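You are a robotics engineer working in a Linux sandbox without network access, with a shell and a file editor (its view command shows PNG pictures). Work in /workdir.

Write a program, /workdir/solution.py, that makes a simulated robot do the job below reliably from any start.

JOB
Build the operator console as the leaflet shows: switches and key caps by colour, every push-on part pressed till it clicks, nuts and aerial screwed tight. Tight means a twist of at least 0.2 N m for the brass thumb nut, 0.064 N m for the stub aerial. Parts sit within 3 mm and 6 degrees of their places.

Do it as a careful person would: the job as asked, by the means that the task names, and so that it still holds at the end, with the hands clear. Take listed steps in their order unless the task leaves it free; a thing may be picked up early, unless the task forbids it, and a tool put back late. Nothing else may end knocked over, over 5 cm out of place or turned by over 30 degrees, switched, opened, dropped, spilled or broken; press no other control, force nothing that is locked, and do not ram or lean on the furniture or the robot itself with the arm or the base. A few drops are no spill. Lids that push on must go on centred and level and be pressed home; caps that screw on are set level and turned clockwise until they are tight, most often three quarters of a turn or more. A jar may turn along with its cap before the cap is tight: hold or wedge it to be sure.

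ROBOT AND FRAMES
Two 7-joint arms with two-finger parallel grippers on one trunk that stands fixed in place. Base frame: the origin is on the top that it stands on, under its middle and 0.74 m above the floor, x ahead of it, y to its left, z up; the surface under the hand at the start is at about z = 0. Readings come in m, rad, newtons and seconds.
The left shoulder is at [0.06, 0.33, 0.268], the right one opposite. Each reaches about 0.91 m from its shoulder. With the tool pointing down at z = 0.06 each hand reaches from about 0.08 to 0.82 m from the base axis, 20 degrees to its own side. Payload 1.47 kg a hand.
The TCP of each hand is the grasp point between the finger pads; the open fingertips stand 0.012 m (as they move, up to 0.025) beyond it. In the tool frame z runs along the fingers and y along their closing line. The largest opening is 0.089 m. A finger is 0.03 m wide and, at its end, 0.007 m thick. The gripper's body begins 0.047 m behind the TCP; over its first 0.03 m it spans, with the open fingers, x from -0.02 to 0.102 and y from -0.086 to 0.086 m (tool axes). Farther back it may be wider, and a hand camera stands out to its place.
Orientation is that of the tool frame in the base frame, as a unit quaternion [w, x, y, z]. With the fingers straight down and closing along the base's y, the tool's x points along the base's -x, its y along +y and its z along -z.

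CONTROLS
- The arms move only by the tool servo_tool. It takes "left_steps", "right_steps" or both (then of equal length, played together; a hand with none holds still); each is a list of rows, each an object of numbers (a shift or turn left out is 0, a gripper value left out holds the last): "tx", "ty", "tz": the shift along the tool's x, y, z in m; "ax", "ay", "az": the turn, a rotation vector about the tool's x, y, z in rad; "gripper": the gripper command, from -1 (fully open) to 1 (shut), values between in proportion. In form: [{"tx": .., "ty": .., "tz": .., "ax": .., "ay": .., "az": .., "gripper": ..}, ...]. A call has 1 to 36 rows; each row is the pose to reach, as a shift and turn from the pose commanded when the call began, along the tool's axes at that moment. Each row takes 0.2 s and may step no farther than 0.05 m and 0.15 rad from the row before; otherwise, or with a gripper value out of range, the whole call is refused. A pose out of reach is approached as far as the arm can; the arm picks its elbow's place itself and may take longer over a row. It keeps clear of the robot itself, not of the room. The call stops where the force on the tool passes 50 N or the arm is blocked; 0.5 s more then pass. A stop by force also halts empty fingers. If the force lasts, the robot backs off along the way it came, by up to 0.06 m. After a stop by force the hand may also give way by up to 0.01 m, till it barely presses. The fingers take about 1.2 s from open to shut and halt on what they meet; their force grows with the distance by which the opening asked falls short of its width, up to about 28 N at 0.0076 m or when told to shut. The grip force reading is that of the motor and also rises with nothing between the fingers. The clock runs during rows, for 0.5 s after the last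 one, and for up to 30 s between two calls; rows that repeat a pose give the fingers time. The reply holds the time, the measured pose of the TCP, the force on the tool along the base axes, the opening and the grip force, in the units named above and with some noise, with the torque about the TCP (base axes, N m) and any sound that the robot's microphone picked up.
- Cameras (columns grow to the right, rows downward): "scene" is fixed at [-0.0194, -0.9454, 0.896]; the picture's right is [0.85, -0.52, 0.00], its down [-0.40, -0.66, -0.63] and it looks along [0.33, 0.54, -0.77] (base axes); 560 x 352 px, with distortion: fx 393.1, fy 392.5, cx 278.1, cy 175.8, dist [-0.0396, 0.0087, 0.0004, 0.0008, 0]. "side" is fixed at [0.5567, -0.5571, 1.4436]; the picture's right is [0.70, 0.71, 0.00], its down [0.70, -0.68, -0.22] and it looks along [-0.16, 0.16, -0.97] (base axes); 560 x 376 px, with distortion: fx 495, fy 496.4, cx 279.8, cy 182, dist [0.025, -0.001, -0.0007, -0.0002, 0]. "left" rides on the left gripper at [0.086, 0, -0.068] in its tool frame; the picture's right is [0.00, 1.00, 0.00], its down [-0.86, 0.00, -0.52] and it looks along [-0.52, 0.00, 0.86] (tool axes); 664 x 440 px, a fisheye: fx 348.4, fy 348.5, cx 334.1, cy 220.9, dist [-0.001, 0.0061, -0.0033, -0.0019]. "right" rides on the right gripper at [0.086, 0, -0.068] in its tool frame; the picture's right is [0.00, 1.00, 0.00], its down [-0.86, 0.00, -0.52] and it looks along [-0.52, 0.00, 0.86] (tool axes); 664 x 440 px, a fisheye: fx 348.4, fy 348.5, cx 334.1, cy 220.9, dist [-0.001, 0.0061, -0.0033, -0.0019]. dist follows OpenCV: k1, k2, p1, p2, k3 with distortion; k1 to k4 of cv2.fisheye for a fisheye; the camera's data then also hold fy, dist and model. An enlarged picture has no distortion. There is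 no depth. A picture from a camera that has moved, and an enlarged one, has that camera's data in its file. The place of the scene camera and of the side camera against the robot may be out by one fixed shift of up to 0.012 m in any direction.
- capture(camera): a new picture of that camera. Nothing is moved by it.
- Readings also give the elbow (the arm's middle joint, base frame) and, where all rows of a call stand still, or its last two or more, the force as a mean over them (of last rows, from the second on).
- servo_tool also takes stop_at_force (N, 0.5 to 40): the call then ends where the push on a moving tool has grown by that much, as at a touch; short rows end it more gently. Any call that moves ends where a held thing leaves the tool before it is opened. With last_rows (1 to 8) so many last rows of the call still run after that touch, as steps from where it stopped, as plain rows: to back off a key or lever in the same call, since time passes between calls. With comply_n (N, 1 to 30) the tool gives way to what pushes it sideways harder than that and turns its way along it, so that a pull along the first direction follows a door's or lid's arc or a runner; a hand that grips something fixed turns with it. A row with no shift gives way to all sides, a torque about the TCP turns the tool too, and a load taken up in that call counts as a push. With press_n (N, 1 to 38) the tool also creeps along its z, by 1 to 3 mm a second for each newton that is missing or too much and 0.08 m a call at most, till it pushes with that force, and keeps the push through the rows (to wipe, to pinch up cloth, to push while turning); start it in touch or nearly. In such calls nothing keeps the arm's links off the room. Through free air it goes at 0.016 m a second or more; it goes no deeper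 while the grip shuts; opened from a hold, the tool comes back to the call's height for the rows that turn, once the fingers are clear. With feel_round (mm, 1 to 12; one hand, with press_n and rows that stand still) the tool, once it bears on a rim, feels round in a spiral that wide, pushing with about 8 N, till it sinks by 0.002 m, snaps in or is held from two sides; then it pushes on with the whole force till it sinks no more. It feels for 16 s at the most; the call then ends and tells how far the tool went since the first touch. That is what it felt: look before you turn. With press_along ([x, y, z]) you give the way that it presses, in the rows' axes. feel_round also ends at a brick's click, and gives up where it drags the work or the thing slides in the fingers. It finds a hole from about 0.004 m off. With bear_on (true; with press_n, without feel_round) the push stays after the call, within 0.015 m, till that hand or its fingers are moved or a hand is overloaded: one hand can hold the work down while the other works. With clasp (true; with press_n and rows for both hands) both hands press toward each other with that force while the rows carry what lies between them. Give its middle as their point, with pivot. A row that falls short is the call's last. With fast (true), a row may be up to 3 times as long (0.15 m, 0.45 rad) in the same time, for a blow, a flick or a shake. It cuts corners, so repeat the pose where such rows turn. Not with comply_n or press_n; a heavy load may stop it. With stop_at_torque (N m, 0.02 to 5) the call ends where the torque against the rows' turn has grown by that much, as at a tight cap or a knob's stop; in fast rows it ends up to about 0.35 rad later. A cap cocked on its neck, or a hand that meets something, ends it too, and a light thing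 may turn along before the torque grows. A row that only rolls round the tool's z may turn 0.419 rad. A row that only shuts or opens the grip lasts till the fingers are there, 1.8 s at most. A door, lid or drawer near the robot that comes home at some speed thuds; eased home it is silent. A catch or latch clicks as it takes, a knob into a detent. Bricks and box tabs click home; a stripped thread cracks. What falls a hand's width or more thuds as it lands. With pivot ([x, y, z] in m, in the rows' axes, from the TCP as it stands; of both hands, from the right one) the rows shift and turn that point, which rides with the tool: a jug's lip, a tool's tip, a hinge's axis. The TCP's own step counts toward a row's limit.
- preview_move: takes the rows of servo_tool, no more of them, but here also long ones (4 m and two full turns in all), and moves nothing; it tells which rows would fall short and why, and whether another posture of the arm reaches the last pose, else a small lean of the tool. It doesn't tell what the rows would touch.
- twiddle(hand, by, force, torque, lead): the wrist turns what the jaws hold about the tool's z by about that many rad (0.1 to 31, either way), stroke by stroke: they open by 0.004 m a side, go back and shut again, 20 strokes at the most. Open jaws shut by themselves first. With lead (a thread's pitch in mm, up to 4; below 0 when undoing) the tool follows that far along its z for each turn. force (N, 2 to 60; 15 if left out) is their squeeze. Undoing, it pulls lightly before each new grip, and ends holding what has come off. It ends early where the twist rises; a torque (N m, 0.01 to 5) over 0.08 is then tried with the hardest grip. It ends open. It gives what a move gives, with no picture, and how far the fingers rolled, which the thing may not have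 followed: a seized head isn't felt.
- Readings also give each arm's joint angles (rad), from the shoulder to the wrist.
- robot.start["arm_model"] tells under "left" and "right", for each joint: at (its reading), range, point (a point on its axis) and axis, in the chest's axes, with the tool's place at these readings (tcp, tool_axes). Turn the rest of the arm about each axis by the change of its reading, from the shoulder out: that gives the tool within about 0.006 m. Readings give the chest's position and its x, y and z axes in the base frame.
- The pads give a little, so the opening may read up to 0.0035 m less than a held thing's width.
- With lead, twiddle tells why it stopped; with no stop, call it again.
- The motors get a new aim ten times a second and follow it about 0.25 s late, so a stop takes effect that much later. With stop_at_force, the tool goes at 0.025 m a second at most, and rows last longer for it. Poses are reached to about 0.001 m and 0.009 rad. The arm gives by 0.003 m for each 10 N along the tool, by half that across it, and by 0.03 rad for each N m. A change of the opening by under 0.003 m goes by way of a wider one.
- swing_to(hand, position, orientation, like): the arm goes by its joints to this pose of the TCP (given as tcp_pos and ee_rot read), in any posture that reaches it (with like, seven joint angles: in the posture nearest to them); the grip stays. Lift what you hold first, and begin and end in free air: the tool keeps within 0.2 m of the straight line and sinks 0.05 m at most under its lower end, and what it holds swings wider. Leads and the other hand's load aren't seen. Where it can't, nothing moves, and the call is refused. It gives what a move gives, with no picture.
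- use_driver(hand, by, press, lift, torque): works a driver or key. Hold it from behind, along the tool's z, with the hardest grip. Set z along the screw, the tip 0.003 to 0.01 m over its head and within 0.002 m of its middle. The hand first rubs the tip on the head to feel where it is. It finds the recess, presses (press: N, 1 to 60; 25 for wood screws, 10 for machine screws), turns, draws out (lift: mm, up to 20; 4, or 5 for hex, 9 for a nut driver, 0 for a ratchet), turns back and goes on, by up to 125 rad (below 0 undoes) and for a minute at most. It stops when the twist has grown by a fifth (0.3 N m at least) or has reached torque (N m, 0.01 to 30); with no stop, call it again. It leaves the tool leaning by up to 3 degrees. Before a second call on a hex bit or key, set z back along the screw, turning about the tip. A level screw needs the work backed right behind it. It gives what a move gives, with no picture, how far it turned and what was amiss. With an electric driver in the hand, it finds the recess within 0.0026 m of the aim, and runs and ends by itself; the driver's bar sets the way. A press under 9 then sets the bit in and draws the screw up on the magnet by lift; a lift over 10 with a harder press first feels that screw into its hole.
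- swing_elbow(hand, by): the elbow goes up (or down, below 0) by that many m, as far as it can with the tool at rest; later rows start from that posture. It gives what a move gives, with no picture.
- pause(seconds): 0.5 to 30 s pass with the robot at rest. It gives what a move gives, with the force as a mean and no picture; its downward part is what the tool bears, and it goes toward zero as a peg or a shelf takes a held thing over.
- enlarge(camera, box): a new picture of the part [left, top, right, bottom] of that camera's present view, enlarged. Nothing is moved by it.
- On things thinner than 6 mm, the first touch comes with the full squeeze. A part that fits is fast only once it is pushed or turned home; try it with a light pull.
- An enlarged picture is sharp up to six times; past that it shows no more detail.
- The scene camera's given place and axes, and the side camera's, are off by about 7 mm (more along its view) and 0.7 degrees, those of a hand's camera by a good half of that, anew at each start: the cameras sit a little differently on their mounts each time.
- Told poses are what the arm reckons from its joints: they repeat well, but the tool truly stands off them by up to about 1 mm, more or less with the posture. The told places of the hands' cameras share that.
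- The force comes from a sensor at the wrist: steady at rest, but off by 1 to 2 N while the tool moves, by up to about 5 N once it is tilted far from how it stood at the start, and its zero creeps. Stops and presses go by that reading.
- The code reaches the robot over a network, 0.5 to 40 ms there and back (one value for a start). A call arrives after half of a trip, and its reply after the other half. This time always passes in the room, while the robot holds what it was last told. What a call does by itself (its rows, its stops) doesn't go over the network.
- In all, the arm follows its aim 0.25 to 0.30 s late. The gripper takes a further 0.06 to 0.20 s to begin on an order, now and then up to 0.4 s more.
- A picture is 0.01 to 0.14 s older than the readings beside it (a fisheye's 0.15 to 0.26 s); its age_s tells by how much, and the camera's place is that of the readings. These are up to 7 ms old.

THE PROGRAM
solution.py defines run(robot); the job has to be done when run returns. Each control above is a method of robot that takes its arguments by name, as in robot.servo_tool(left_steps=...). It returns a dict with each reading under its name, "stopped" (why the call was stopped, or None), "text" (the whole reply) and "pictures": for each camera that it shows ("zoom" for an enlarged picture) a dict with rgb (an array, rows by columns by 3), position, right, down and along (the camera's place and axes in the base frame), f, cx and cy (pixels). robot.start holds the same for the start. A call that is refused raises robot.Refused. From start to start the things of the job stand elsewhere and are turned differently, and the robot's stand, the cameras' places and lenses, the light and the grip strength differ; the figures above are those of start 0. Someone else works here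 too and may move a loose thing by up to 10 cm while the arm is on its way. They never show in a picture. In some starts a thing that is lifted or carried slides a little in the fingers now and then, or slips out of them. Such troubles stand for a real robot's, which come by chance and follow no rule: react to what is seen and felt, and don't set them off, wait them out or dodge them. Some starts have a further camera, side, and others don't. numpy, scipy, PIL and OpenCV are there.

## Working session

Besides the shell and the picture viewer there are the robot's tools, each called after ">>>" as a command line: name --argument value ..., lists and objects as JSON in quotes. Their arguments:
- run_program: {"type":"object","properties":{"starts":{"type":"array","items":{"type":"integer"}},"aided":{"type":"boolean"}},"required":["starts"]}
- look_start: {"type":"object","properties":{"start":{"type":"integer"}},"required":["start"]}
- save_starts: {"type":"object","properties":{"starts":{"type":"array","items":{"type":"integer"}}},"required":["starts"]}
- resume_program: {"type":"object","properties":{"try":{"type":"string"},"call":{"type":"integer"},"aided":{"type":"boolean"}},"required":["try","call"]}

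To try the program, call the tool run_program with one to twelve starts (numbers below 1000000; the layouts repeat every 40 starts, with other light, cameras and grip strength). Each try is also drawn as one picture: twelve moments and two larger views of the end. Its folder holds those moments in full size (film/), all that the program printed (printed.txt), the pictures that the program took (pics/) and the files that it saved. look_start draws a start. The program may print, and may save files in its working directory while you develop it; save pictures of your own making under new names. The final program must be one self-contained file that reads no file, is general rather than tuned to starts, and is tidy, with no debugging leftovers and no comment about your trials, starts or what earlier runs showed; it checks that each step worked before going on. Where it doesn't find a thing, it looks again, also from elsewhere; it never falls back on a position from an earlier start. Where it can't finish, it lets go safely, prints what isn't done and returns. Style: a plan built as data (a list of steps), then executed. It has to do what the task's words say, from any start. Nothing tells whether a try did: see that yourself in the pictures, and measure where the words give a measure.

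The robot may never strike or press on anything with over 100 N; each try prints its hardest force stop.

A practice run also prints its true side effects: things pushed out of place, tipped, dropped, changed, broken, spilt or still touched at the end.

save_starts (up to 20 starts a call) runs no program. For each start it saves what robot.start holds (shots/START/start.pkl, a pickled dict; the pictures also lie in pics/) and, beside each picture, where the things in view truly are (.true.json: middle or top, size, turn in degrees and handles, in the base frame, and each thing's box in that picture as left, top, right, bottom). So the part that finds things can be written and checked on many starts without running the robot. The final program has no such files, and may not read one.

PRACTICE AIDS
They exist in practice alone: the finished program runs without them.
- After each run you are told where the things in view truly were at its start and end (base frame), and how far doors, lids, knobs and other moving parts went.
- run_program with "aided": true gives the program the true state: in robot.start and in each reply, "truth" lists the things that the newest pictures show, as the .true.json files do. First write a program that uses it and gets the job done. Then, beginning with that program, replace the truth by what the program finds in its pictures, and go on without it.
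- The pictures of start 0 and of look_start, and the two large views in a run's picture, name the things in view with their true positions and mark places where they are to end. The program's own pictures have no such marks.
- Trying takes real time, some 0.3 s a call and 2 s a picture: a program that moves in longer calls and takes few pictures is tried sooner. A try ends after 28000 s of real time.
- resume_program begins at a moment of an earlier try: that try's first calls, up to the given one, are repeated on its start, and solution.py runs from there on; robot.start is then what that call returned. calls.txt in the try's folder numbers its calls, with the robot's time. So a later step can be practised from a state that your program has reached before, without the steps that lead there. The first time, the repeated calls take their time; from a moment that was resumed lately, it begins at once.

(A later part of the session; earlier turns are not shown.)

```bash
cd /workdir; sed -n 305,465p src/e_job.py
```

```text
        bench = self.bench
        deck, guide = bench.deck, next(part for part in bench.fitted if part.name == step.onto)
        place, agreed = align([view], bench.console(), level(0.01, 0.05), 0.014, 0.002, screens)
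        trace('whole', agreed, step_of(inv(bench.shell.place @ step.place) @ place @ step.place))
        if agreed < 0.3:
            raise Loss(bench.shell)
        bench.shell.place, view.lens = place, copy(view.lens)
        place, agreed = align([view], [(deck.kind.solids, bench.shell.place @ deck.place)], level(0.001, 0.005),
                              0.002, 0.002, [*bench.console(deck), *screens], [0.001] * 3 + [0.004] * 3)
        trace('deck', agreed, step_of(inv(bench.shell.place @ step.place) @ place @ inv(deck.place) @ step.place))
        if agreed > 0.35:
            bench.shell.place = place @ inv(deck.place)
        place, agreed = align([view], [(guide.kind.solids, bench.shell.place @ guide.place)], level(0.001, 0.002),
                              0.002, 0.002 if guide.kind.large else 0.0007, [*bench.console(guide), *screens])
        trace('guide', agreed, step_of(inv(bench.shell.place @ step.place) @ place @ inv(guide.place) @ step.place), view=view, bodies=bench.console())
        if agreed > 0.45:
            bench.shell.place = place @ inv(guide.place)

    def see_load(self, hand, view, screens):
        """The held part's pose in the tool frame as the view shows it, and how well it agrees."""
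        load, kind = hand.load, hand.load.kind
        place, agreed = align([view], [(kind.solids, view.tool @ load.place)], level(0.002, 0.02),
                              0.003, 0.003 if kind.large else 0.001, screens)
        trace('held', agreed, step_of(inv(view.tool @ load.place) @ place)[[0, 1, 5]] * 1000, view=view, bodies=[(kind.solids, place)])
        return inv(view.tool) @ place, agreed

    def check_hold(self, hand, view):
        """The held part's pose in the tool frame, if it is still held as it was taken."""
        held, agreed = self.see_load(hand, view, self.bench.console())
        least = (0.55 if hand.load.kind.large else 0.4) * hand.load.score
        if norm(held[:3, 3] - hand.load.middle) > 0.0012 or agreed < least:
            raise Mishap(f'the {hand.load.part} has slid in the fingers')
        return held

    # ---- choosing how to hold a part

    def grasp(self, hand, thing, heading, pitch, aside, width, play=JAW_PLAY, least=NARROW):
        """The grasp that has the part so far aside from the fingers' middle; None if it cannot be had."""
        kind = thing.kind
        corner = (0.0048 if kind.large else 0.0025) + FINGER_HALF * abs(np.sin(pitch)) + aside * np.sin(pitch)
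        if corner > kind.tips + (0.007 if kind.large else 0.0035):
            return None
        tips = apply(thing.place, kind.hold) + [0, 0, max(kind.tips, corner)]
        stance = np.r_[tips - apply(tool_at([0, 0, 0, heading, pitch]), [aside, 0, fingertip_reach(width)]),
                       heading, pitch]
        path = np.array([raised(stance, by) for by in (0, 0.012, 0.035, hover_height(kind))])
        spare = hand.reach_to_spare(path)
        if spare < 0 or (gap := self.gaps(hand, path, width + play, without=thing).min()) < least:
            return None
        cost = 3 * max(0, 1 - gap / ROOMY) + max(0, 1 - spare / 0.04)
        cost += 0.15 * abs(hand.twist(stance)) + self.random.uniform(0, 0.2)
        for failed in self.failed_grasps:
            if failed.hand is hand and norm(failed.stance[:2] - stance[:2]) < 0.03:
                cost += 1 + 1.5 * (abs(np.sin(failed.stance[3] - heading)) < 0.4) + 0.7 * (failed.stance[4] == pitch)
        place = pose(*thing.middle, yaw_of(thing.place) if kind.turns in (1, 2) else heading)
        load = Thing(thing.name, inv(tool_at(stance)) @ place, stray=thing.stray)
        return Grasp(hand, stance, load, width, play, cost)

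    def grasps(self, hand, thing, holds, play=JAW_PLAY, least=NARROW, skew=0.0):
        """The ways in which the hand can take the thing, with the jaws turned off its sides by the skew."""
        kind = thing.kind
        count = 2 * len(kind.widths) if kind.turns else 16
        for index in range(count):
            heading = yaw_of(thing.place) * bool(kind.turns) + index * 2 * np.pi / count + skew
            across, along = kind.widths.take([index, index + 1], mode='wrap')
            width, farthest = across * np.cos(skew) + along * abs(np.sin(skew)), max(0.0101, along / 2 - 0.004)
            for pitch, aside in holds:
                grasp = abs(aside) < farthest and self.grasp(hand, thing, heading, pitch, aside, width, play, least)
                if grasp:
                    grasp.cost += 1.5 * abs(pitch) + 50 * abs(aside)
                    grasp.cost += 0.6 * (kind.large and index % 2) + (play < JAW_PLAY)
                    yield grasp

    def seatings(self, hand, step, load, width):
        """The stances, best first, in which the hand can bring a part so held to its seat."""
        options, count = [], load.kind.turns or 12
        for turn in np.arange(count) * 2 * np.pi / count:
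            stance = stance_of(self.bench.shell.place @ step.place @ pose(0, 0, 0, turn) @ inv(load.place))
            # The fingertips are meant to end just over the seat's rim, so that gap is left out.
            path = np.array([raised(stance, by) for by in (0.004, 0.012, 0.03, carry_height(load.kind))])
            spare = hand.reach_to_spare(path)
            if spare > 0 and (gap := self.gaps(hand, path, width + 0.006).min()) > 0:
                ease = abs(hand.twist(stance)) * (1 if step.fixing == 'screw' else 0.15)
                options.append((3 * max(0, 1 - gap / 0.006) + max(0, 1 - spare / 0.06) + ease, stance))
        return sorted(options, key=lambda option: option[0])

    def direct_grasps(self, hand, thing, step):
        """The grasps from which the part can go straight to its seat."""
        seatings = None
        for grasp in self.grasps(hand, thing, [(0, 0), (0.25, 0), (-0.25, 0)] if thing.kind.large else [(0, 0)]):
            if seatings is None or thing.kind.turns in (1, 2):
                seatings = self.seatings(hand, step, grasp.load, grasp.width)
            if seatings:
                grasp.load.stray, grasp.seating = False, seatings[0][0] + 0.3 * hand.resting
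                yield grasp

    def tipping_grasps(self, hand, thing):
        """The grasps of a toppled part from which it can be put down so that it falls a quarter turn on."""
        kind, count = thing.kind, thing.kind.turns or 16
        ahead = min(0.009, FINGER_HALF + 0.003 - kind.size[0] / 2)
        pitch = -min(0.3, (kind.tips - 0.0025) / (FINGER_HALF + ahead))
        tool = tool_at([0, 0, 0, 0, TIPPING_PITCH])
        corner = apply(tool, [-FINGER_HALF, 0, fingertip_reach(kind.widths[0])])
        for heading in yaw_of(thing.place) + np.arange(count) * 2 * np.pi / count:
            facing = Thing(thing.name, pose(*thing.middle, heading))
            if grasp := self.grasp(hand, thing, heading, pitch, -ahead, kind.widths[0]):
                points = apply(tool @ inv(tool_at(grasp.stance)) @ facing.place, kind.points)
                landing = pose(*points.mean(0)[:2], min(points[:, 2].min(), corner[2] - 0.002))
                grasp.load = Thing(kind.tipped, inv(tool) @ landing, stray=True)
                yield grasp

    def onward_grasps(self, thing, step):
        """The grasps, best first, that bring the part to its seat or, if it is toppled, nearer to upright."""
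        if abs(thing.middle[2]) > MM:
            return []
        options = [grasp for hand in self.hands for grasp in (
            self.tipping_grasps(hand, thing) if thing.kind.tipped else self.direct_grasps(hand, thing, step))]
        return sorted(options, key=lambda grasp: grasp.cost + grasp.seating)

    def any_grasps(self, thing):
        """The grasps, best first, by which the thing can at least be moved elsewhere."""
        def by_either_hand(holds, **manner):
            return [grasp for hand in self.hands for grasp in self.grasps(hand, thing, holds, **manner)]

        options = by_either_hand(LEANING_HOLDS)
        if all(grasp.cost > 3 for grasp in options):
            options += by_either_hand(CRAMPED_HOLDS, play=0.007)
        if not options and thing.stray and not thing.kind.large:
            # A part that has fallen into a corner of the shell is taken square to the walls, with no room to spare.
            skew = wrap(4 * (yaw_of(self.bench.shell.place) - yaw_of(thing.place))) / 4 if thing.kind.turns else 0
            options = by_either_hand(CRAMPED_HOLDS, play=0.007, least=0, skew=skew)
        return sorted(options, key=lambda grasp: grasp.cost)

    # ---- handling

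    def approach(self, thing, grasp):
        """Goes over the thing, if the grasp can be reached from there."""
        hand = grasp.hand
        self.rise(hand)
        hand.set_jaws(grasp.width + grasp.play)
        return self.go(hand, raised(grasp.stance, hover_height(thing.kind)), then=[grasp.stance])

    def pick(self, thing, choices):
        """Takes the thing by the best of the grasps that choices gives for it; returns the hand."""
        for _ in range(6):
            planned = next(iter(choices(thing)), None)
            if planned is None:
                break
            if not self.approach(thing, planned):
                self.failed_grasps.append(planned)
                continue
            thing = self.measure(planned.hand, thing)
            for grasp in choices(thing):
                alike = grasp.hand is planned.hand and norm(wrap(grasp.stance[3:] - planned.stance[3:])) < 0.2
                if alike and grasp.cost < planned.cost + 1:
                    self.take(thing, grasp)
                    return grasp.hand
        return None

    def take(self, thing, grasp):
        hand, load = grasp.hand, grasp.load
```

```bash
cd /workdir; cat src/d_bench.py; cat src/z_debug.py
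```

```text
# ------------------------------------------------------------------------------ the bench

ROBOT_FEET = [Solid('white', (0, 210), 112, (60, y)) for y in (-330, 330)] + [
    Solid('white', (0, 20), 132, (60, y)) for y in (-330, 330)] + [Solid('black', (0, 600), 110)]
WALL = [Solid('white', (0, 900), (3000, 200), (0, 555))]       # from where the shell first stands
SURE_ENOUGH = 0.3       # the least score with which a sighting counts as a part
QUITE_SURE = 0.45


class Bench:
    """What is known to stand where."""

    def __init__(self):
        self.shell = None
        self.fitted = [Thing('shell', np.eye(4))]       # the console, in the shell's frame
        self.things = []        # loose parts, and whatever else must not be touched
        self.fixtures = [(ROBOT_FEET, np.eye(4))]

    @property
    def deck(self):
        """The uppermost large part of the console."""
        return [part for part in self.fitted if part.kind.large][-1]

    def named(self, part):
        """The sightings of a loose part, the likeliest first; amid clutter they are less likely."""
        def likelihood(thing):
            amid = any(other.name == 'clutter' for other in self.near(thing.middle, 0.13))
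            return thing.score - 0.2 * (amid and thing.score < 0.65)

        return sorted((thing for thing in self.things if thing.part == part), key=likelihood, reverse=True)

    def near(self, point, radius):
        """The small things within the radius of the point."""
        return [thing for thing in self.things
                if not thing.kind.large and norm(thing.middle[:2] - point[:2]) < radius]

    def on_seat(self, step):
        """The sightings of the step's part at its seat."""
        return [thing for thing in self.near((self.shell.place @ step.place)[:3, 3], 0.012) if thing.part == step.part]

    def forget(self, things):
        self.things = [thing for thing in self.things if thing not in things]

    def console(self, without=None):
        return [(part.kind.solids, self.shell.place @ part.place)
                for part in self.fitted if part is not without]

    def screens(self):
        """The large things, which can hide small ones."""
        scene = self.fixtures[:1] + [thing.body for thing in self.things if thing.kind.large]
        return scene + [body for body, part in zip(self.console(), self.fitted) if part.kind.large]

    def backdrop(self):
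        """All that is known well enough to be expected in a picture."""
        return self.console() + [thing.body for thing in self.things if thing.kind.large or thing.score > QUITE_SURE]

    def scene(self, without=None):
        scene = self.fixtures + [thing.body for thing in self.things if thing is not without]
        return scene + (self.console() if self.shell else [])

    def clearances(self, centres, radii, without=None):
        """For each set of spheres, the least gap between them and everything on the bench."""
        radii = np.broadcast_to(radii, centres.shape[:2])
        # The spheres of the arm, which are the large ones, keep well off the bench itself too.
        gaps = np.where(radii > 0.04, np.minimum(centres[..., 2] - radii - 0.02, 0.03), 0.03)
        for solids, place in self.scene(without):
            local = apply(inv(place), centres)
            for solid in solids:
                near = local[..., 2] - radii < solid.top + 0.03
                if near.any():
                    gaps[near] = np.minimum(gaps[near], solid.distance(local[near]) - radii[near])
        return gaps.min(1)

    def floor_at(self, point):
        """The spot of the bench or of a large part at which something dropped over the point would rest."""
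        floors = self.console() + [thing.body for thing in self.things if thing.kind.large and thing.kind.tips]
        depths, _ = cast(floors, np.r_[point[:2], 1], grid((0, 0), 0.012, 0.012, -1).reshape(-1, 3))
        return np.r_[point[:2], max(1 - np.median(depths), 0)]

    def exposed(self, view, spots, barriers):
        """Which of the spots are within reach and in sight, and not over or right beside the barriers."""
        shown = view.sees(spots, self.screens(), 15) & (norm(spots - self.shell.middle, axis=1) < 0.72)
        for solids, place in barriers:
            local = apply(inv(place), spots) * [1, 1, 0]
            shown &= np.all([solid.distance(local + [0, 0, solid.low[2]]) > 0.008 for solid in solids], 0)
        return shown

    def find_large(self, name, views, near=None, height=0.0, spread=ON_BENCH):
        """Searches a mosaic of the views for a large thing; None if it is not there."""
        points, seen = mosaic(views, (0.38, -0.17), 0.8, 0.004, height + 0.005)
        points, seen = points[100:-100] - [0, 0, 0.005], seen[100:-100]
        yaws, allowed = np.arange(0, 2 * np.pi, 0.1) if KINDS[name].turns else [0], 1
        if near is not None:
            allowed = norm(points - near, axis=-1) < 0.3
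        elif self.shell:
            allowed = norm(points - self.shell.middle, axis=-1) < 0.72
        # Glare can make the board lighter than the bench, so it is sought by its hue.
        found = guesses(name, points, seen, yaws, allowed, 0 if name == 'board' else 1)
        for thing in found:
            first, *others = sorted(views, key=lambda view: norm(view.eye - thing.middle))[:2]
            fits = [align([view.detached()], [thing.body], spread, 0.012, 0.005, mount_spread=view.lens.play)
                    for view in [first, *(view for view in others if view.sees(thing.middle[None], border=60)[0])]]
            thing.place, agreed = max(fits, key=lambda fit: fit[1])
            thing.score *= 0.4 if name == 'ball' else agreed
        best = max(found, key=lambda thing: thing.score)
        return best if best.score > 0.2 else None

    def note_large(self, views):
        for name in ('ball', 'board', 'plate'):
            if all(part.name != name for part in self.fitted) and (thing := self.find_large(name, views)):
                self.forget(self.named(name))
                self.things.append(thing)

    def note_fallen(self, view, name):
        """Notes a large part if the view shows it, be it flat on the bench or askew on something."""
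        flat = self.find_large(name, [view])
        found = [flat, *(self.find_large(name, [view], None, height, ASKEW) for height in (0.01, 0.035))]
        trace('fallen', *[_d(t) + str(step_of(t.place)[2:5].round(3)) for t in found if t], view=view, bodies=[t.body for t in found if t])
        for thing in filter(None, found[1:]):
            thing.stray = True
        found = [*filter(None, found), *self.named(name)]
        self.forget(self.named(name))
        self.things += sorted(found, key=lambda thing: thing.score - 0.15 * thing.stray)[-1:]

    def note_leaflet(self, views):
        """Finds the leaflet, which stands behind the shell in the arms' way."""
        leaflet = Thing('leaflet', self.shell.place @ pose(0.02, 0.3))
        views = sorted(views, key=lambda view: norm(view.eye - leaflet.middle))[:4]
        leaflet.place = leaflet_pose(views, leaflet.place)
        leaflet.place, leaflet.score = align(views, [leaflet.body], ON_BENCH, 0.004, 0.005)
        self.forget(self.named('leaflet'))
        self.things.append(leaflet)
        return leaflet

    def note(self, thing):
        """Takes a sighting in, unless a surer one claims the same spot."""
        rivals = [other for other in self.near(thing.middle, 0.03) if 'clutter' in (thing.name, other.name)
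                  or norm(other.middle - thing.middle) < 0.018]
        if all(other.score < thing.score for other in rivals):
            self.forget(rivals)
            self.things.append(thing)

    def scan(self, view, middle, half):
        """Notes the small things that the view shows on the bench."""
        spots = striking_spots(view, middle, half)
        for spot in spots[self.exposed(view, spots, self.screens())]:
            thing = recognise(view, spot * [1, 1, 0], self.screens())
            if thing.score < SURE_ENOUGH:
                colour = view.colours(view.pixels(spot[None, None]))[0, 0]
                if norm(features(colour)[1:]) < 0.45 and colour.mean() < 1.45:
                    continue
                thing = Thing('clutter', pose(*spot[:2]), 0)
            self.note(thing)

    def comb(self, view, part, middle, half):
        """Notes a stray part if the view shows it, any way up, on the bench or on a large part."""
        def likely(things):
            tops = np.array([thing.middle + [0, 0, 0.012] for thing in things]).reshape(-1, 3)
            return sorted(compress(things, self.exposed(view, tops, barriers)), key=lambda thing: -thing.score)

        view = view.seeking(part)
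        barriers = self.fixtures + [thing.body for thing in self.things if thing.kind.large and not thing.kind.tips]
        barriers += [body for body, fitted in zip(self.console(), self.fitted) if fitted.name == part]
        tiles, sightings = [self.floor_at(tile) for tile in grid(middle, half, 0.04).reshape(-1, 3)], []
        for rough in likely([resemblance(view, tile, name, 0.022) for tile in tiles for name in attitudes(part)])[:40]:
            if all(other.name != rough.name or norm((other.middle - rough.middle)[:2]) > 0.006 for other in sightings):
                thing = resemblance(view, self.floor_at(rough.middle), rough.name)
                thing.place, agreed = align([view], [thing.body], ON_BENCH, 0.003, 0.0015, self.screens())
                thing.score, thing.stray = agreed * novelty(view, thing, self.backdrop()), True
                sightings.append(thing)
        trace('comb', *map(_d, likely(sightings)[:6]), view=view, bodies=[t.body for t in likely(sightings)[:1]])
        for best in likely(sightings)[:1]:
            if best.score > 0.17:
                self.note(best)

    def review(self, view, middle, half):
        """Lets a close view overrule what was known of the small things that it shows."""
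        known = self.near(middle, half)
        spots = np.array([thing.middle + [0, 0, 0.01] for thing in known]).reshape(-1, 3)
        for thing, shown in zip(known, view.sees(spots, self.screens(), 60)):
            if shown or (thing.stray and thing.score < SURE_ENOUGH):
                self.forget([thing])
            if shown and thing.name != 'clutter' and (again := self.confirm(view, thing)):
                self.things.append(again)
        self.scan(view, middle, half)

    def confirm(self, view, thing):
        """The small part as the view shows it near its known place; None if it is not there."""
        def evidence(seen):
            return seen.score * novelty(view, seen, self.backdrop())

        if thing.stray:
            view = view.seeking(thing.part)
            seen = max((recognise(view, thing.middle, self.screens(), [name]) for name in attitudes(thing.part)),
                       key=evidence)
            seen.stray = True
            return seen if evidence(seen) > 0.1 else None
        seen = recognise(view, thing.middle, self.screens(), attitudes(thing.part))
        if seen.score < 0.5:
            seen = max(seen, recognise(view, thing.middle, self.screens()), key=lambda seen: seen.score)
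        return seen if seen.part == thing.part and seen.score > SURE_ENOUGH / 2 else None




# ---- debug
import pickle, time as _time, traceback as _tb, os as _os
_LOG = open('log.txt', 'w', buffering=1); _T0 = _time.time(); _STATE = {}; _VIEWS = []
_os.makedirs('v', exist_ok=True)
def _fmt(a):
    if isinstance(a, np.ndarray) and a.shape == (6,): return f'{(a[:3]*1000).round(1).tolist()}mm {(a[3:]*1000).round().astype(int).tolist()}mrad'
    if isinstance(a, np.ndarray): return str(a.round(3).tolist())
    if isinstance(a, float): return f'{a:.4g}' if abs(a) < .1 else f'{a:.2f}'
    return str(a)
def trace(*a, view=None, bodies=()):
    if view is not None:
        view.rec.setdefault('bodies', []).append([(s, p.copy()) for s, p in bodies]); view.rec['tag'] += ' ' + str(a[0]); view.rec['mount'] = view.lens.mount.copy()
    if a[0]: print(f"[{_STATE.get('t', 0):.0f}/{_time.time()-_T0:.0f}]", *map(_fmt, a), *([f"v{view.rec['i']}"] if view is not None else []), file=_LOG)
def extra(hand): return [l for l in hand.reading['text'].split('\n') if l and not l.startswith(('left_', 'right_', 'chest', 'time_s', 'strokes')) and 'joints allow' not in l and 'changed by as much' not in l]
def say(tag, hand, stance):
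    if tag == 'over' and hand.folds([stance]): trace('folded', hand.read('joint angles').round(2).tolist())
    trace(tag, round((hand.tool[2, 3] - stance[2]) / MM, 1), ((hand.tool[:2, 3] - stance[:2]) / MM).round(1), 'F', hand.read('ft_force').round(0).astype(int), *([extra(hand)] if extra(hand) else []))
def _world():
    b = _STATE['b'].bench
    return b.shell and (b.shell.place.copy(), [(t.name, t.place.copy(), t.score, t.stray) for t in b.things], [(t.name, t.place) for t in b.fitted])
_look = Hand.look
def _look2(self, point, radius):
    v = _look(self, point, radius); p = _STATE['zoom']; i = len(_VIEWS); cv2.imwrite(f'v/{i}.png', p['rgb'][:, :, ::-1])
    v.rec = dict(i=i, f=p['f'], cx=p['cx'], cy=p['cy'], tool=v.tool, w=self.opening, world=_world(), hand=self.name, mount=self.lens.mount.copy(), grey=self.lens.grey, tag='', t=_STATE.get('t'), point=np.array(point), load=self.load and (self.load.name, self.load.place.copy()), q=self.read('joint angles'))
    _VIEWS.append(v.rec); return v
Hand.look = _look2
def _wrap(cls, name, after):
    f = getattr(cls, name)
    def g(self, *a, **k):
        try: r = f(self, *a, **k)
        except Mishap as e: raise
        after(self, r, *a, **k); return r
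    setattr(cls, name, g)
_d = lambda t: f'{t.name}({t.middle[0]:.3f},{t.middle[1]:.3f},{f"z{t.middle[2]*1000:.0f}," if abs(t.middle[2]) > .001 else ""}{np.degrees(yaw_of(t.place)):.0f};{t.score:.2f})'
_wrap(Builder, 'calibrate', lambda s, r, h, *a: trace('mount', h.name, step_of(inv(Lens.NOMINAL) @ h.lens.mount), _d(s.bench.shell), s.bench.shell.middle))
_wrap(Builder, 'survey', lambda s, r: trace('survey', *map(_d, [t for t in s.bench.things if t.name != 'clutter'])))
_wrap(Builder, 'measure', lambda s, r, h, t: trace('measured', _d(r), 'moved', ((r.middle - t.middle)[:2] * 1000).round(1), f'v{len(_VIEWS)-1}'))
_wrap(Builder, 'pick', lambda s, r, *a: trace('picked', *((r.name, 'w', r.opening, 'gf', float(r.read('grasp_force')), r.stance.round(2), 'q', r.read('joint angles').round(1).tolist()) if r else ('NONE',))))
_wrap(Hand, 'swing_home', lambda s, r, *a: _STATE['b'].bench.shell and trace('swung', s.name))
_wrap(Hand, 'swing', lambda s, r, st, a: a is AT_REST or trace('gate', r, s.read('joint angles').round(2).tolist()))
_wrap(Builder, 'go', lambda s, r, h, g, **k: r or trace('no way', h.name, g))
_wrap(Builder, 'set_down', lambda s, r, h, *a: trace('set down', _d(s.bench.things[-1])))
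_wrap(Builder, 'observe', lambda s, r, p, *a, **k: s.bench.shell and trace('observe', np.array(p[:2]), r and f"v{r.rec['i']}"))
class _Spy:
    def __init__(s, r): s._r = r; s.start = r.start; s.Refused = r.Refused
    def __getattr__(s, n):
        def f(**k):
            if _STATE.get('n', 0) > 1900 and not _STATE.get('cap'): _STATE['cap'] = 1; raise Impasse('call cap')
            try: r = getattr(s._r, n)(**k)
            except s.Refused as e: trace('REFUSED', n, str(e)[:200]); raise
            _STATE['t'] = r.get('time_s', _STATE.get('t', 0)); _STATE['n'] = _STATE.get('n', 0) + 1
            if n == 'swing_elbow': _STATE['elbows'] = _STATE.get('elbows', 0) + 1; trace('elbow', k['hand'], np.round(_STATE['q'][k['hand']][1:3], 1), np.round(r[k['hand'] + '_joint angles'][1:3], 1), ((np.array(r[k['hand'] + '_tcp_pos']) - _STATE['p'][k['hand']]) * 1000).round(1), r['stopped'] or '')
            if 'left_tcp_pos' in r: _STATE['q'] = {h: r[h + '_joint angles'] for h in ('left', 'right')}; _STATE['p'] = {h: np.array(r[h + '_tcp_pos']) for h in ('left', 'right')}
            if n == 'enlarge': _STATE['zoom'] = r['pictures']['zoom']
            if n == 'preview_move' and 'short' in r['text']: trace('preview', r['text'][:200])
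            odd = [l for l in r['text'].split('\n') if l.startswith('heard') and 'snap' not in l]
            if odd or (r['stopped'] and 'stop_at_force' not in k and 'feel_round' not in k and n != 'twiddle') or (r['stopped'] and 'left' in r['stopped'].replace('left hand','').replace('left tool','')): trace('!!', n, r['stopped'], odd)
            return r
        return f
_init = Builder.__init__
def _init2(self, robot): _STATE['b'] = self; _init(self, robot)
Builder.__init__ = _init2
_co = Builder.carry_out
def _co2(self, step):
    _STATE['step'] = step
    _STATE.setdefault('snaps', []).append(pickle.dumps(dict(call=_STATE['n'], step=next(i for i, s in enumerate(PLAN) if s is step), shell=self.bench.shell.place, things=[(t.name, t.place, t.score, t.stray) for t in self.bench.things], fitted=[(t.name, t.place) for t in self.bench.fitted], lens=[(h.lens.mount, h.lens.grey) for h in self.hands])))
    trace('=====', step.part, 'call', _STATE['n']); return _co(self, step)
Builder.carry_out = _co2
_run = run
def run(robot):
    try: _run(_Spy(robot))
    except Exception: print(_tb.format_exc()[-900:]); trace(_tb.format_exc())
    finally:
        for r in _VIEWS: r['bodies'] = [[([s.__dict__ for s in so], p) for so, p in b] for b in r.get('bodies', [])]
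        pickle.dump(dict(views=_VIEWS, snaps=_STATE.get('snaps'), grey={h.name: h.lens.grey for h in _STATE['b'].hands}), open('log.pkl', 'wb')); trace('end')
```

View /workdir/runs/044_start282/film.png

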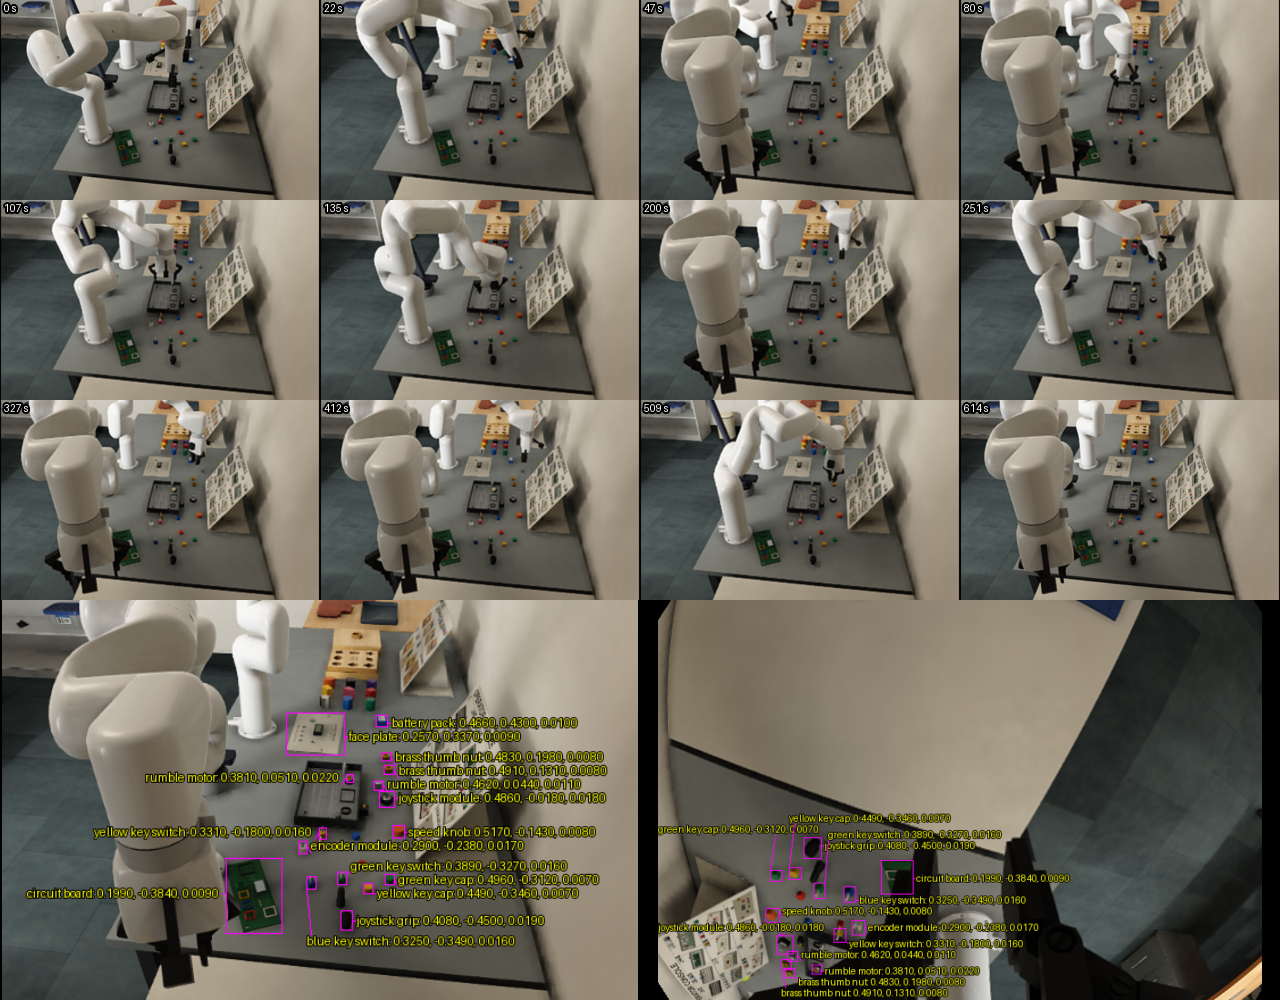

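View /workdir/runs/044_start291/film.png

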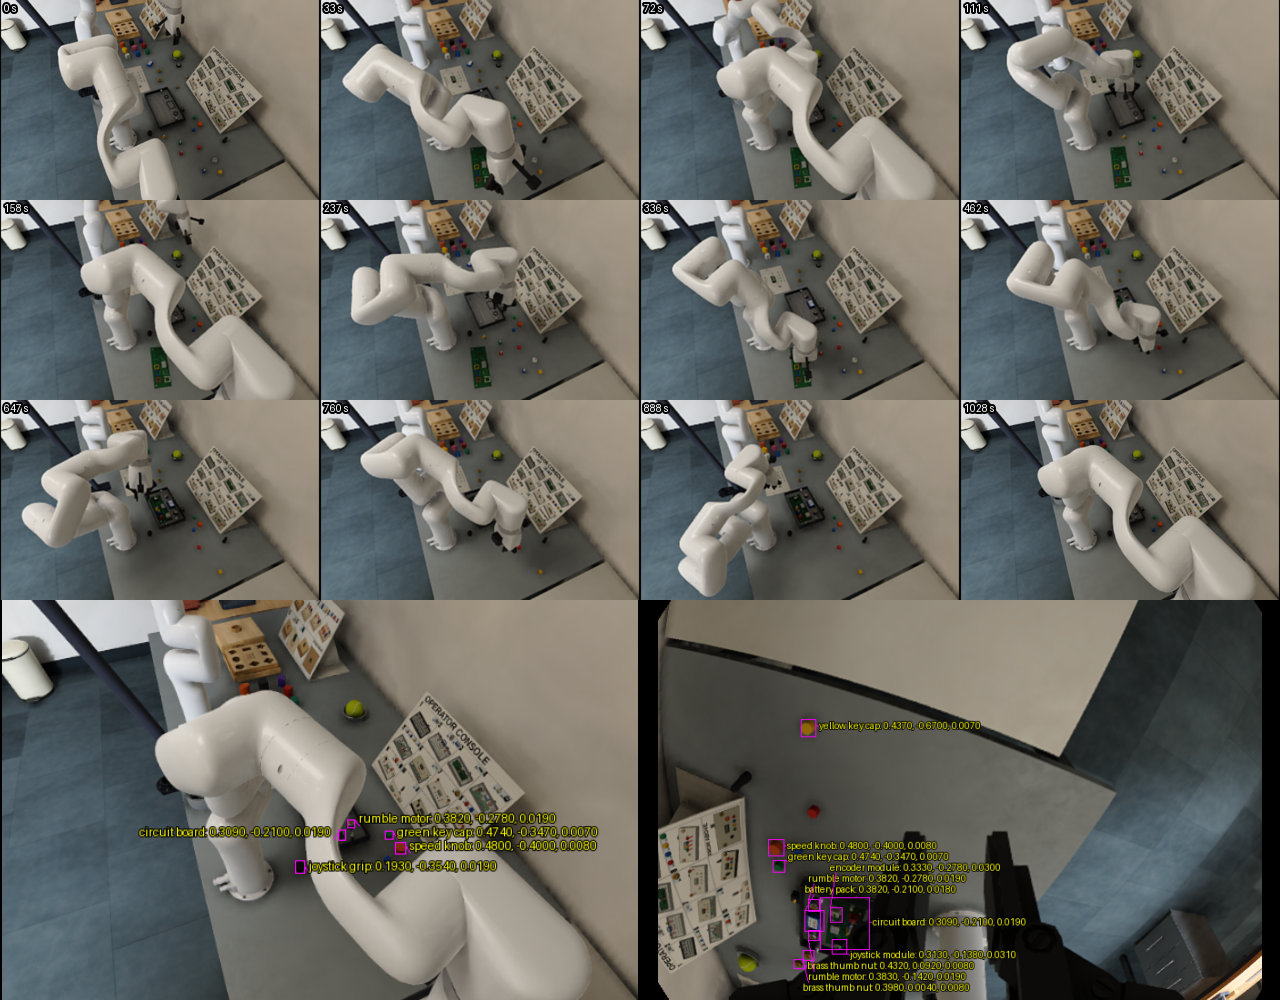

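```bash
cd /workdir; cat dev/build.sh dev/lg.sh dev/f.sh; sed -n 1,60p dev/view.py; sed -n 1,40p dev/show.py; cat dev/mkexp.py | head -50; cat dev/mock.py | head -60
```

```text
#!/bin/bash
cd /workdir; cat src/[a-z]_*.py > solution.py; python3 -m py_compile solution.py && echo built $(wc -l < solution.py)
#!/bin/bash
# lg.sh run [grep -v pattern] [width]
grep -v "${2:-] deck\|] guide\|survey\|] over}" /workdir/runs/$1/log.txt | sed -e 's/ q \[.*//; s/^\[\([0-9]*\)\/[0-9]*\] \(=====\)/\2 t\1/; s/^\[[0-9]*\/[0-9]*\] //; s/, /,/g; s/mrad//g; s/ gf [^ ]*//' | cut -c1-${3:-170} | awk '/^=====/{printf "\n%s ", $0; next}{printf "| %s ", $0}END{print ""}'
f () { grep -v "] elbow" runs/${R:-022}_start$1/log.txt | awk -v a=$2 -v b=$3 '{t=$1; gsub(/\[/,"",t); split(t,x,"/"); if (x[1]+0>=a && x[1]+0<=b) print}' | sed -e 's/ q \[.*//; s/^\[\([0-9]*\)\/[0-9]*\] /\1 /; s/, /,/g; s/mrad//g; s/ gf [^ ]*//' | cut -c1-${4:-150}; }
# usage: view.py run ids...  -> tmp/view.png
from load import *
from PIL import Image, ImageDraw
def rundata(run):
    d=glob.glob(f'/workdir/runs/{run}*')[0] if '_' not in run else f'/workdir/runs/{run}'
    return d,pickle.load(open(d+'/log.pkl','rb'))
def getview(d,L,i,lens=None):
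    r=L['views'][i]; rgb=np.array(Image.open(f'{d}/v/{i}.png').convert('RGB'))
    if lens is None:
        lens=Lens(); lens.mount=r['mount']; lens.grey=L['grey'][r['hand']]
    v=View(dict(rgb=rgb,f=r['f'],cx=r['cx'],cy=r['cy']),r['tool'],r['w'],lens); v.rgb=rgb; v.rec=r; return v
def solids(ds):
    o=[]
    for dd in ds:
        s=Solid.__new__(Solid); s.__dict__.update(dd); o.append(s)
    return o
def draw(v,groups,size=760,gap=0.001):
    im=Image.fromarray(v.rgb); k=size/max(im.size); im=im.resize((int(im.size[0]*k),int(im.size[1]*k)),Image.LANCZOS); dr=ImageDraw.Draw(im)
    for g,c in zip(groups,['magenta','cyan','lime','red']*3):
        try: pts,px,_,_=expected_edges(v,g,[],gap)
        except Exception as e: continue
        for x,y in (px+.5)*k-.5: dr.point([(x,y),(x+1,y)],fill=c)
    dr.text((4,4),f"{v.rec['i']} {v.rec['tag']}",fill='yellow'); return im
def sheet(ims,name='/workdir/tmp/view.png',cols=2):
    cols=min(cols,len(ims)); w=max(i.size[0] for i in ims); h=max(i.size[1] for i in ims)
    S=Image.new('RGB',(w*cols,h*((len(ims)+cols-1)//cols)))
    for k,i in enumerate(ims): S.paste(i,(w*(k%cols),h*(k//cols)))
    S.save(name)
def snap(L,k):
    s=pickle.loads(L['snaps'][k]); b=Bench(); b.shell=Thing('shell',s['shell']); b.things=[Thing(*t) for t in s['things']]; b.fitted=[Thing(*t) for t in s['fitted']]; return s,b
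if __name__=='__main__':
    d,L=rundata(sys.argv[1]); ids=[int(a) for a in sys.argv[2:]]; n=len(ids); cols=1 if n==1 else 2 if n<=4 else 3 if n<=9 else 4; size=[1000,760,520,400][cols-1]
    ims=[]
    for i in ids:
        v=getview(d,L,i); G=[[(solids(so),p) for so,p in b] for b in v.rec['bodies']]
        if os.environ.get('RAW'): G=[]
        ims.append(draw(v,G,size,0.002))
    sheet(ims,cols=cols)
class FakeRobot:
    start={f'{n}_{k}':v for n in('left','right') for k,v in dict(tcp_pos=[.3,0,.3],ee_rot=[0,0,1,0],gripper_width=.088).items()}
    def capture(s,camera): return dict(pictures={camera:None})
def builder(L,k):
    s,b=snap(L,k); B=Builder(FakeRobot()); B.bench=b
    for h,(m,g) in zip(B.hands,s['lens']): h.lens.mount=m; h.lens.grey=g; h.aim=tool_at(h.rest)
    return s,B
def culprit(bench,stance,spheres,without=None):
    T=tool_at(stance); C=apply(T,spheres[:,:3]); best=(9,)
    names=['feet']+[t.name for t in bench.things if t is not without]+['wall','shell']+[t.name for t in bench.fitted]
    for n,(so,pl) in zip(names,bench.scene(without)):
        for j,s in enumerate(so):
            g=s.distance(apply(inv(pl),C))-spheres[:,3]; i=g.argmin()
            if g[i]<best[0]: best=(round(g[i]*1000,1),n,j,(spheres[i]*1000).round().tolist()) if g[i]*1000<best[0] else best
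            if g[i]*1000<best[0]: best=(round(g[i]*1000,1),n,j,(spheres[i]*1000).round().tolist())
    return best
import sys,pickle; sys.path.insert(0,'/workdir/dev')
from vis import *
from mont import mont
L=pickle.load(open(sys.argv[1],'rb')); ims=[]
size=int(sys.argv[4]) if len(sys.argv)>4 else 400
for i in eval(sys.argv[2]):
    if i>=len(L): break
    v=View(L[i]); im=L[i]['rgb'].copy()
    for s,C in L[i].get('items',[]):
        for u in contour(v,s,C,.002)[2]: cv2.circle(im,(int(round(u[0])),int(round(u[1]))),1,(255,0,255),-1)
    cv2.putText(im,f"{i} {L[i].get('tag','')}",(5,25),0,.9,(255,255,0),2); ims.append(im)
mont(ims,int(sys.argv[3]) if len(sys.argv)>3 else 4,'/workdir/tmp/a.png',size)
# usage: mkexp.py RUN k codefile  -> solution.py that restores the bench of snapshot k and runs exp(B, robot)
import sys,pickle,glob
L=pickle.load(open(f'/workdir/runs/{sys.argv[1]}/log.pkl','rb')); s=L['snaps'][int(sys.argv[2])]
src=''.join(open(f).read() for f in sorted(glob.glob('/workdir/src/[a-z]_*.py')))
src+=f'''
_SNAP = pickle.loads({s!r})
def _run(robot):
    B = Builder(robot); b = B.bench; s = _SNAP; _STATE['n'] = _STATE.get('n', 0)
    b.shell = Thing('shell', s['shell']); b.things = [Thing(*t) for t in s['things']]; b.fitted = [Thing(*t) for t in s['fitted']]; b.fixtures[1:] = [(WALL, b.shell.place)]
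    for h, (m, g) in zip(B.hands, s['lens']): h.lens.mount = m; h.lens.grey = g
    exp(B, robot, s['step'])
'''+open(sys.argv[3]).read()
open('/workdir/solution.py','w').write(src); print('snapshot call',pickle.loads(s)['call'])
# offline stand-in for the robot: python3 mock.py RUN  (layout taken from that run's first snapshot)
import sys,os,pickle,glob,time
import numpy as np, cv2
os.makedirs('/workdir/tmp/mock',exist_ok=True); os.chdir('/workdir/tmp/mock')
np.set_printoptions(precision=4,suppress=True,linewidth=160)
exec(compile(open('/workdir/solution.py').read(),'/workdir/solution.py','exec'))
rng=np.random.default_rng(1); COLOURS['paper']=(2.9,2.85,2.7); KINDS['leaflet'].solids[0].colour='paper'
class Mock:
    class Refused(Exception): pass
    def __init__(s,run):
        L=pickle.load(open(f'/workdir/runs/{run}/log.pkl','rb')); S=pickle.loads(L['snaps'][0])
        s.shell=pose(*S['shell'][:2,3],0,yaw_of(S['shell'])); s.things=[]
        for n,p,sc,*_ in sorted(S['things'],key=lambda t:-t[2]):
            if n!='clutter' and sum(t.name==n for t in s.things)<(2 if n in('motor','nut') else 1): s.things.append(Thing(n,pose(*p[:2,3],0,yaw_of(p))))
        s.T={'left':tool_at([.46,0.1,.25,0+np.pi,0]),'right':tool_at([.35,-.44,.35,np.pi,0])}; s.w={'left':.0887,'right':.0887}
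        s.held={}; s.t=0; s.turned=0; s.start=s.reply(); s.hook=lambda *a:None; s.done=[]
    def reply(s,text='',stopped=None,**k):
        r=dict(text=text+(f'\nstopped: {stopped}' if stopped else ''),stopped=stopped,time_s=s.t,**k)
        for h,T in s.T.items():
            r.update({f'{h}_tcp_pos':T[:3,3].copy(),f'{h}_ee_rot':np.roll(Rotation.from_matrix(T[:3,:3]).as_quat(),1),f'{h}_gripper_width':s.w[h],f'{h}_ft_force':np.zeros(3),f'{h}_ft_torque':np.zeros(3),f'{h}_grasp_force':0,f'{h}_joint angles':np.zeros(7)})
        return r
    def capture(s,camera): return s.reply(pictures={camera:dict(f=348.,cx=332.,cy=220.,rgb=np.zeros((440,664,3)))})
    def pause(s,seconds): s.t+=seconds; return s.reply()
    def preview_move(s,**k): return s.reply('ok')
    def swing_to(s,hand,position,orientation,like=None):
        T=pose(*position); T[:3,:3]=Rotation.from_quat(np.roll(orientation,-1)).as_matrix(); s.T[hand]=T; s.t+=2; return s.reply()
    def enlarge(s,camera,box):
        m=(np.array(box[:2])+box[2:])/2-(332,220); a=norm(m)/348; half=(box[2]-box[0])/2/348; n=500
        cam=s.T[camera]@Lens.NOMINAL; nom=cam.copy()
        d=np.r_[np.sin(a)*m/(norm(m)+1e-9),np.cos(a)]; f=n/2/np.tan(half)*np.cos(a)**-1.5; c=n/2-f*d[:2]/d[2]
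        scene=[(KINDS['shell'].solids,s.shell)]+[t.body for t in s.things]+[(finger_solids(s.w[camera]),s.T[camera])]
        return s.reply(pictures=dict(zoom=dict(rgb=paint2(scene,cam,f,c,n),f=f,cx=c[0],cy=c[1],right=nom[:3,0],down=nom[:3,1],along=nom[:3,2])))
    def floor(s,t):
        for st in PLAN:
            p=s.shell@st.place
            if st.part==t.name and norm(p[:2,3]-t.middle[:2])<.012 and st not in s.done:
                ok=norm(p[:2,3]-t.middle[:2])<.0009
                return (p[2,3]+(st.travel-.001 if st.fixing=='screw' else 0) if ok else st.entry*MM),(st if ok else None)
        return 0,None
    def low(s,t): return min(apply(t.place,so.outline(np.array([9.,0,0]),.002)[0])[:,2].min() for so in t.kind.solids)
    def servo_tool(s,left_steps=None,right_steps=None,stop_at_force=None,press_n=None,feel_round=None,**k):
        h='left' if left_steps else 'right'; rows=left_steps or right_steps; T0=s.T[h].copy(); text='';stopped=None; prev=np.zeros(6); s.t+=.5
        assert len(rows)<=36
        for r in rows:
            v=np.array([r.get(a,0) for a in('tx','ty','tz','ax','ay','az')]); d=step_of(inv(nudge(prev))@nudge(v)); prev=v; s.t+=.2
            assert norm(d[:3])<=.05 and norm(d[3:])<=.15,d
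            T=T0@nudge(v)
            if press_n: T=pose(0,0,-.02)@T
            if h in s.held:
                t,rel=s.held[h]; t.place=T@rel
                if feel_round:
                    for st in PLAN:
                        e=(s.shell@st.place)[:2,3]-t.middle[:2]
                        if st.part==t.name and norm(e)<.003: T=pose(*e)@T; t.place=T@rel; T0=pose(*e)@T0
                z,st=s.floor(t); lo=s.low(t)
                if lo<z-1e-4:
                    T=pose(0,0,z-lo)@T; t.place=T@rel
                    if st and st.fixing=='click' and press_n: text='heard: snap'
                    if not press_n:
                        stopped='force'; s.T[h]=T
```

```bash
cd /workdir; dev/build.sh
```

```text
built 1983
```

>>> run_program --starts '[282,291]'

```text
start 282: the program ran to its end; ended at 1873 s after 1035 calls; force stops 0; side effects: none; picture: runs/045_start282/film.png
truly, at the start (base frame, m): battery pack middle [0.466, 0.43, 0.01], turned 96.0 degrees; circuit board middle [0.199, -0.384, 0.009], turned -65.0 degrees; face plate middle [0.257, 0.337, 0.009], turned -90.0 degrees; rumble motor middle [0.492, 0.26, 0.011], turned -89.0 degrees; brass thumb nut middle [0.483, 0.198, 0.008], turned -73.0 degrees; rumble motor middle [0.531, 0.348, 0.011], turned -148.0 degrees; brass thumb nut middle [0.491, 0.131, 0.008], turned -48.0 degrees; joystick module middle [0.486, -0.018, 0.018], turned -35.0 degrees; joystick grip middle [0.408, -0.45, 0.019], turned 42.0 degrees; encoder module middle [0.29, -0.238, 0.017], turned -175.0 degrees; speed knob middle [0.517, -0.143, 0.008], turned -130.0 degrees; green key switch middle [0.389, -0.327, 0.016], turned -68.0 degrees; green key cap middle [0.496, -0.312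, 0.007], turned 15.0 degrees; yellow key switch middle [0.331, -0.18, 0.016], turned -149.0 degrees; yellow key cap middle [0.449, -0.346, 0.007], turned 61.0 degrees; blue key switch middle [0.325, -0.349, 0.016], turned -144.0 degrees
truly, at the end (base frame, m): battery pack middle [0.381, -0.015, 0.018], turned 90.0 degrees; circuit board middle [0.307, -0.015, 0.019], turned -90.0 degrees; face plate middle [0.334, -0.015, 0.04], turned -91.0 degrees; rumble motor middle [0.381, 0.053, 0.019], turned -67.0 degrees; brass thumb nut middle [0.364, -0.127, 0.042], turned -108.0 degrees; rumble motor middle [0.381, -0.083, 0.019], turned -130.0 degrees; brass thumb nut middle [0.364, 0.097, 0.042], turned -57.0 degrees; joystick module middle [0.311, 0.057, 0.031], turned 0.0 degrees; joystick grip middle [0.311, 0.057, 0.057], turned -74.0 degrees; encoder module middle [0.331, -0.083, 0.03], turned 180.0 degrees; speed knob middle [0.331, -0.083, 0.045], turned -145.0 degrees; green key switch middle [0.289, 0.011, 0.029], turned 0.0 degrees; green key cap middle [0.289, 0.011, 0.044], turned 82.0 degrees; yellow key switch middle [0.289, -0.019, 0.029], turned 0.0 degrees; yellow key cap middle [0.289, -0.019, 0.044], turned 151.0 degrees; blue key switch middle [0.289, -0.049, 0.029], turned -90.0 degrees
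motor: the motor has slid in the fingers
board: the board has slid in the fingers
yellow switch: the yellow switch has slid in the fingers
grip: the grip is no longer where it was
aerial: the aerial is no longer where it was
aerial: the aerial is no longer where it was
aerial: the aerial has slid in the fingers
The console is built.

start 291: the program ran to its end; ended at 1543 s after 855 calls; force stops 0; side effects: none; picture: runs/045_start291/film.png
truly, at the start (base frame, m): battery pack middle [0.396, 0.19, 0.01], turned -135.0 degrees; circuit board middle [0.181, -0.531, 0.009], turned -104.0 degrees; face plate middle [0.24, 0.081, 0.009], turned 86.0 degrees; rumble motor middle [0.586, -0.038, 0.011], turned 59.0 degrees; brass thumb nut middle [0.432, 0.092, 0.008], turned -101.0 degrees; rumble motor middle [0.482, -0.095, 0.011], turned 133.0 degrees; brass thumb nut middle [0.398, 0.004, 0.008], turned -101.0 degrees; joystick module middle [0.585, 0.095, 0.018], turned 16.0 degrees; joystick grip middle [0.193, -0.354, 0.019], turned -55.0 degrees; encoder module middle [0.444, -0.61, 0.017], turned 143.0 degrees; speed knob middle [0.48, -0.4, 0.008], turned 74.0 degrees; green key switch middle [0.324, -0.462, 0.016], turned 178.0 degrees; green key cap middle [0.474, -0.347, 0.007], turned 113.0 degrees; yellow key switch middle [0.259, -0.398, 0.016], turned 8.0 degrees; yellow key cap middle [0.437, -0.67, 0.007], turned -53.0 degrees; blue key switch middle [0.366, -0.636, 0.016], turned -130.0 degrees
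truly, at the end (base frame, m): battery pack middle [0.381, -0.215, 0.018], turned 89.0 degrees; circuit board middle [0.307, -0.215, 0.019], turned -90.0 degrees; face plate middle [0.333, -0.215, 0.04], turned -90.0 degrees; rumble motor middle [0.381, -0.283, 0.019], turned -29.0 degrees; brass thumb nut middle [0.364, -0.103, 0.042], turned -136.0 degrees; rumble motor middle [0.381, -0.147, 0.019], turned 178.0 degrees; brass thumb nut middle [0.364, -0.327, 0.042], turned -159.0 degrees; joystick module middle [0.312, -0.143, 0.031], turned 0.0 degrees; joystick grip middle [0.312, -0.143, 0.057], turned -47.0 degrees; encoder module middle [0.331, -0.283, 0.03], turned -180.0 degrees; speed knob middle [0.331, -0.283, 0.045], turned 75.0 degrees; green key switch middle [0.289, -0.189, 0.029], turned -90.0 degrees; green key cap middle [0.289, -0.189, 0.044], turned 136.0 degrees; yellow key switch middle [0.289, -0.219, 0.029], turned 90.0 degrees; yellow key cap middle [0.289, -0.219, 0.044], turned 81.0 degrees; blue key switch middle [0.289, -0.249, 0.029], turned -1.0 degrees
blue switch: the blue switch has slid in the fingers
The console is built.
```

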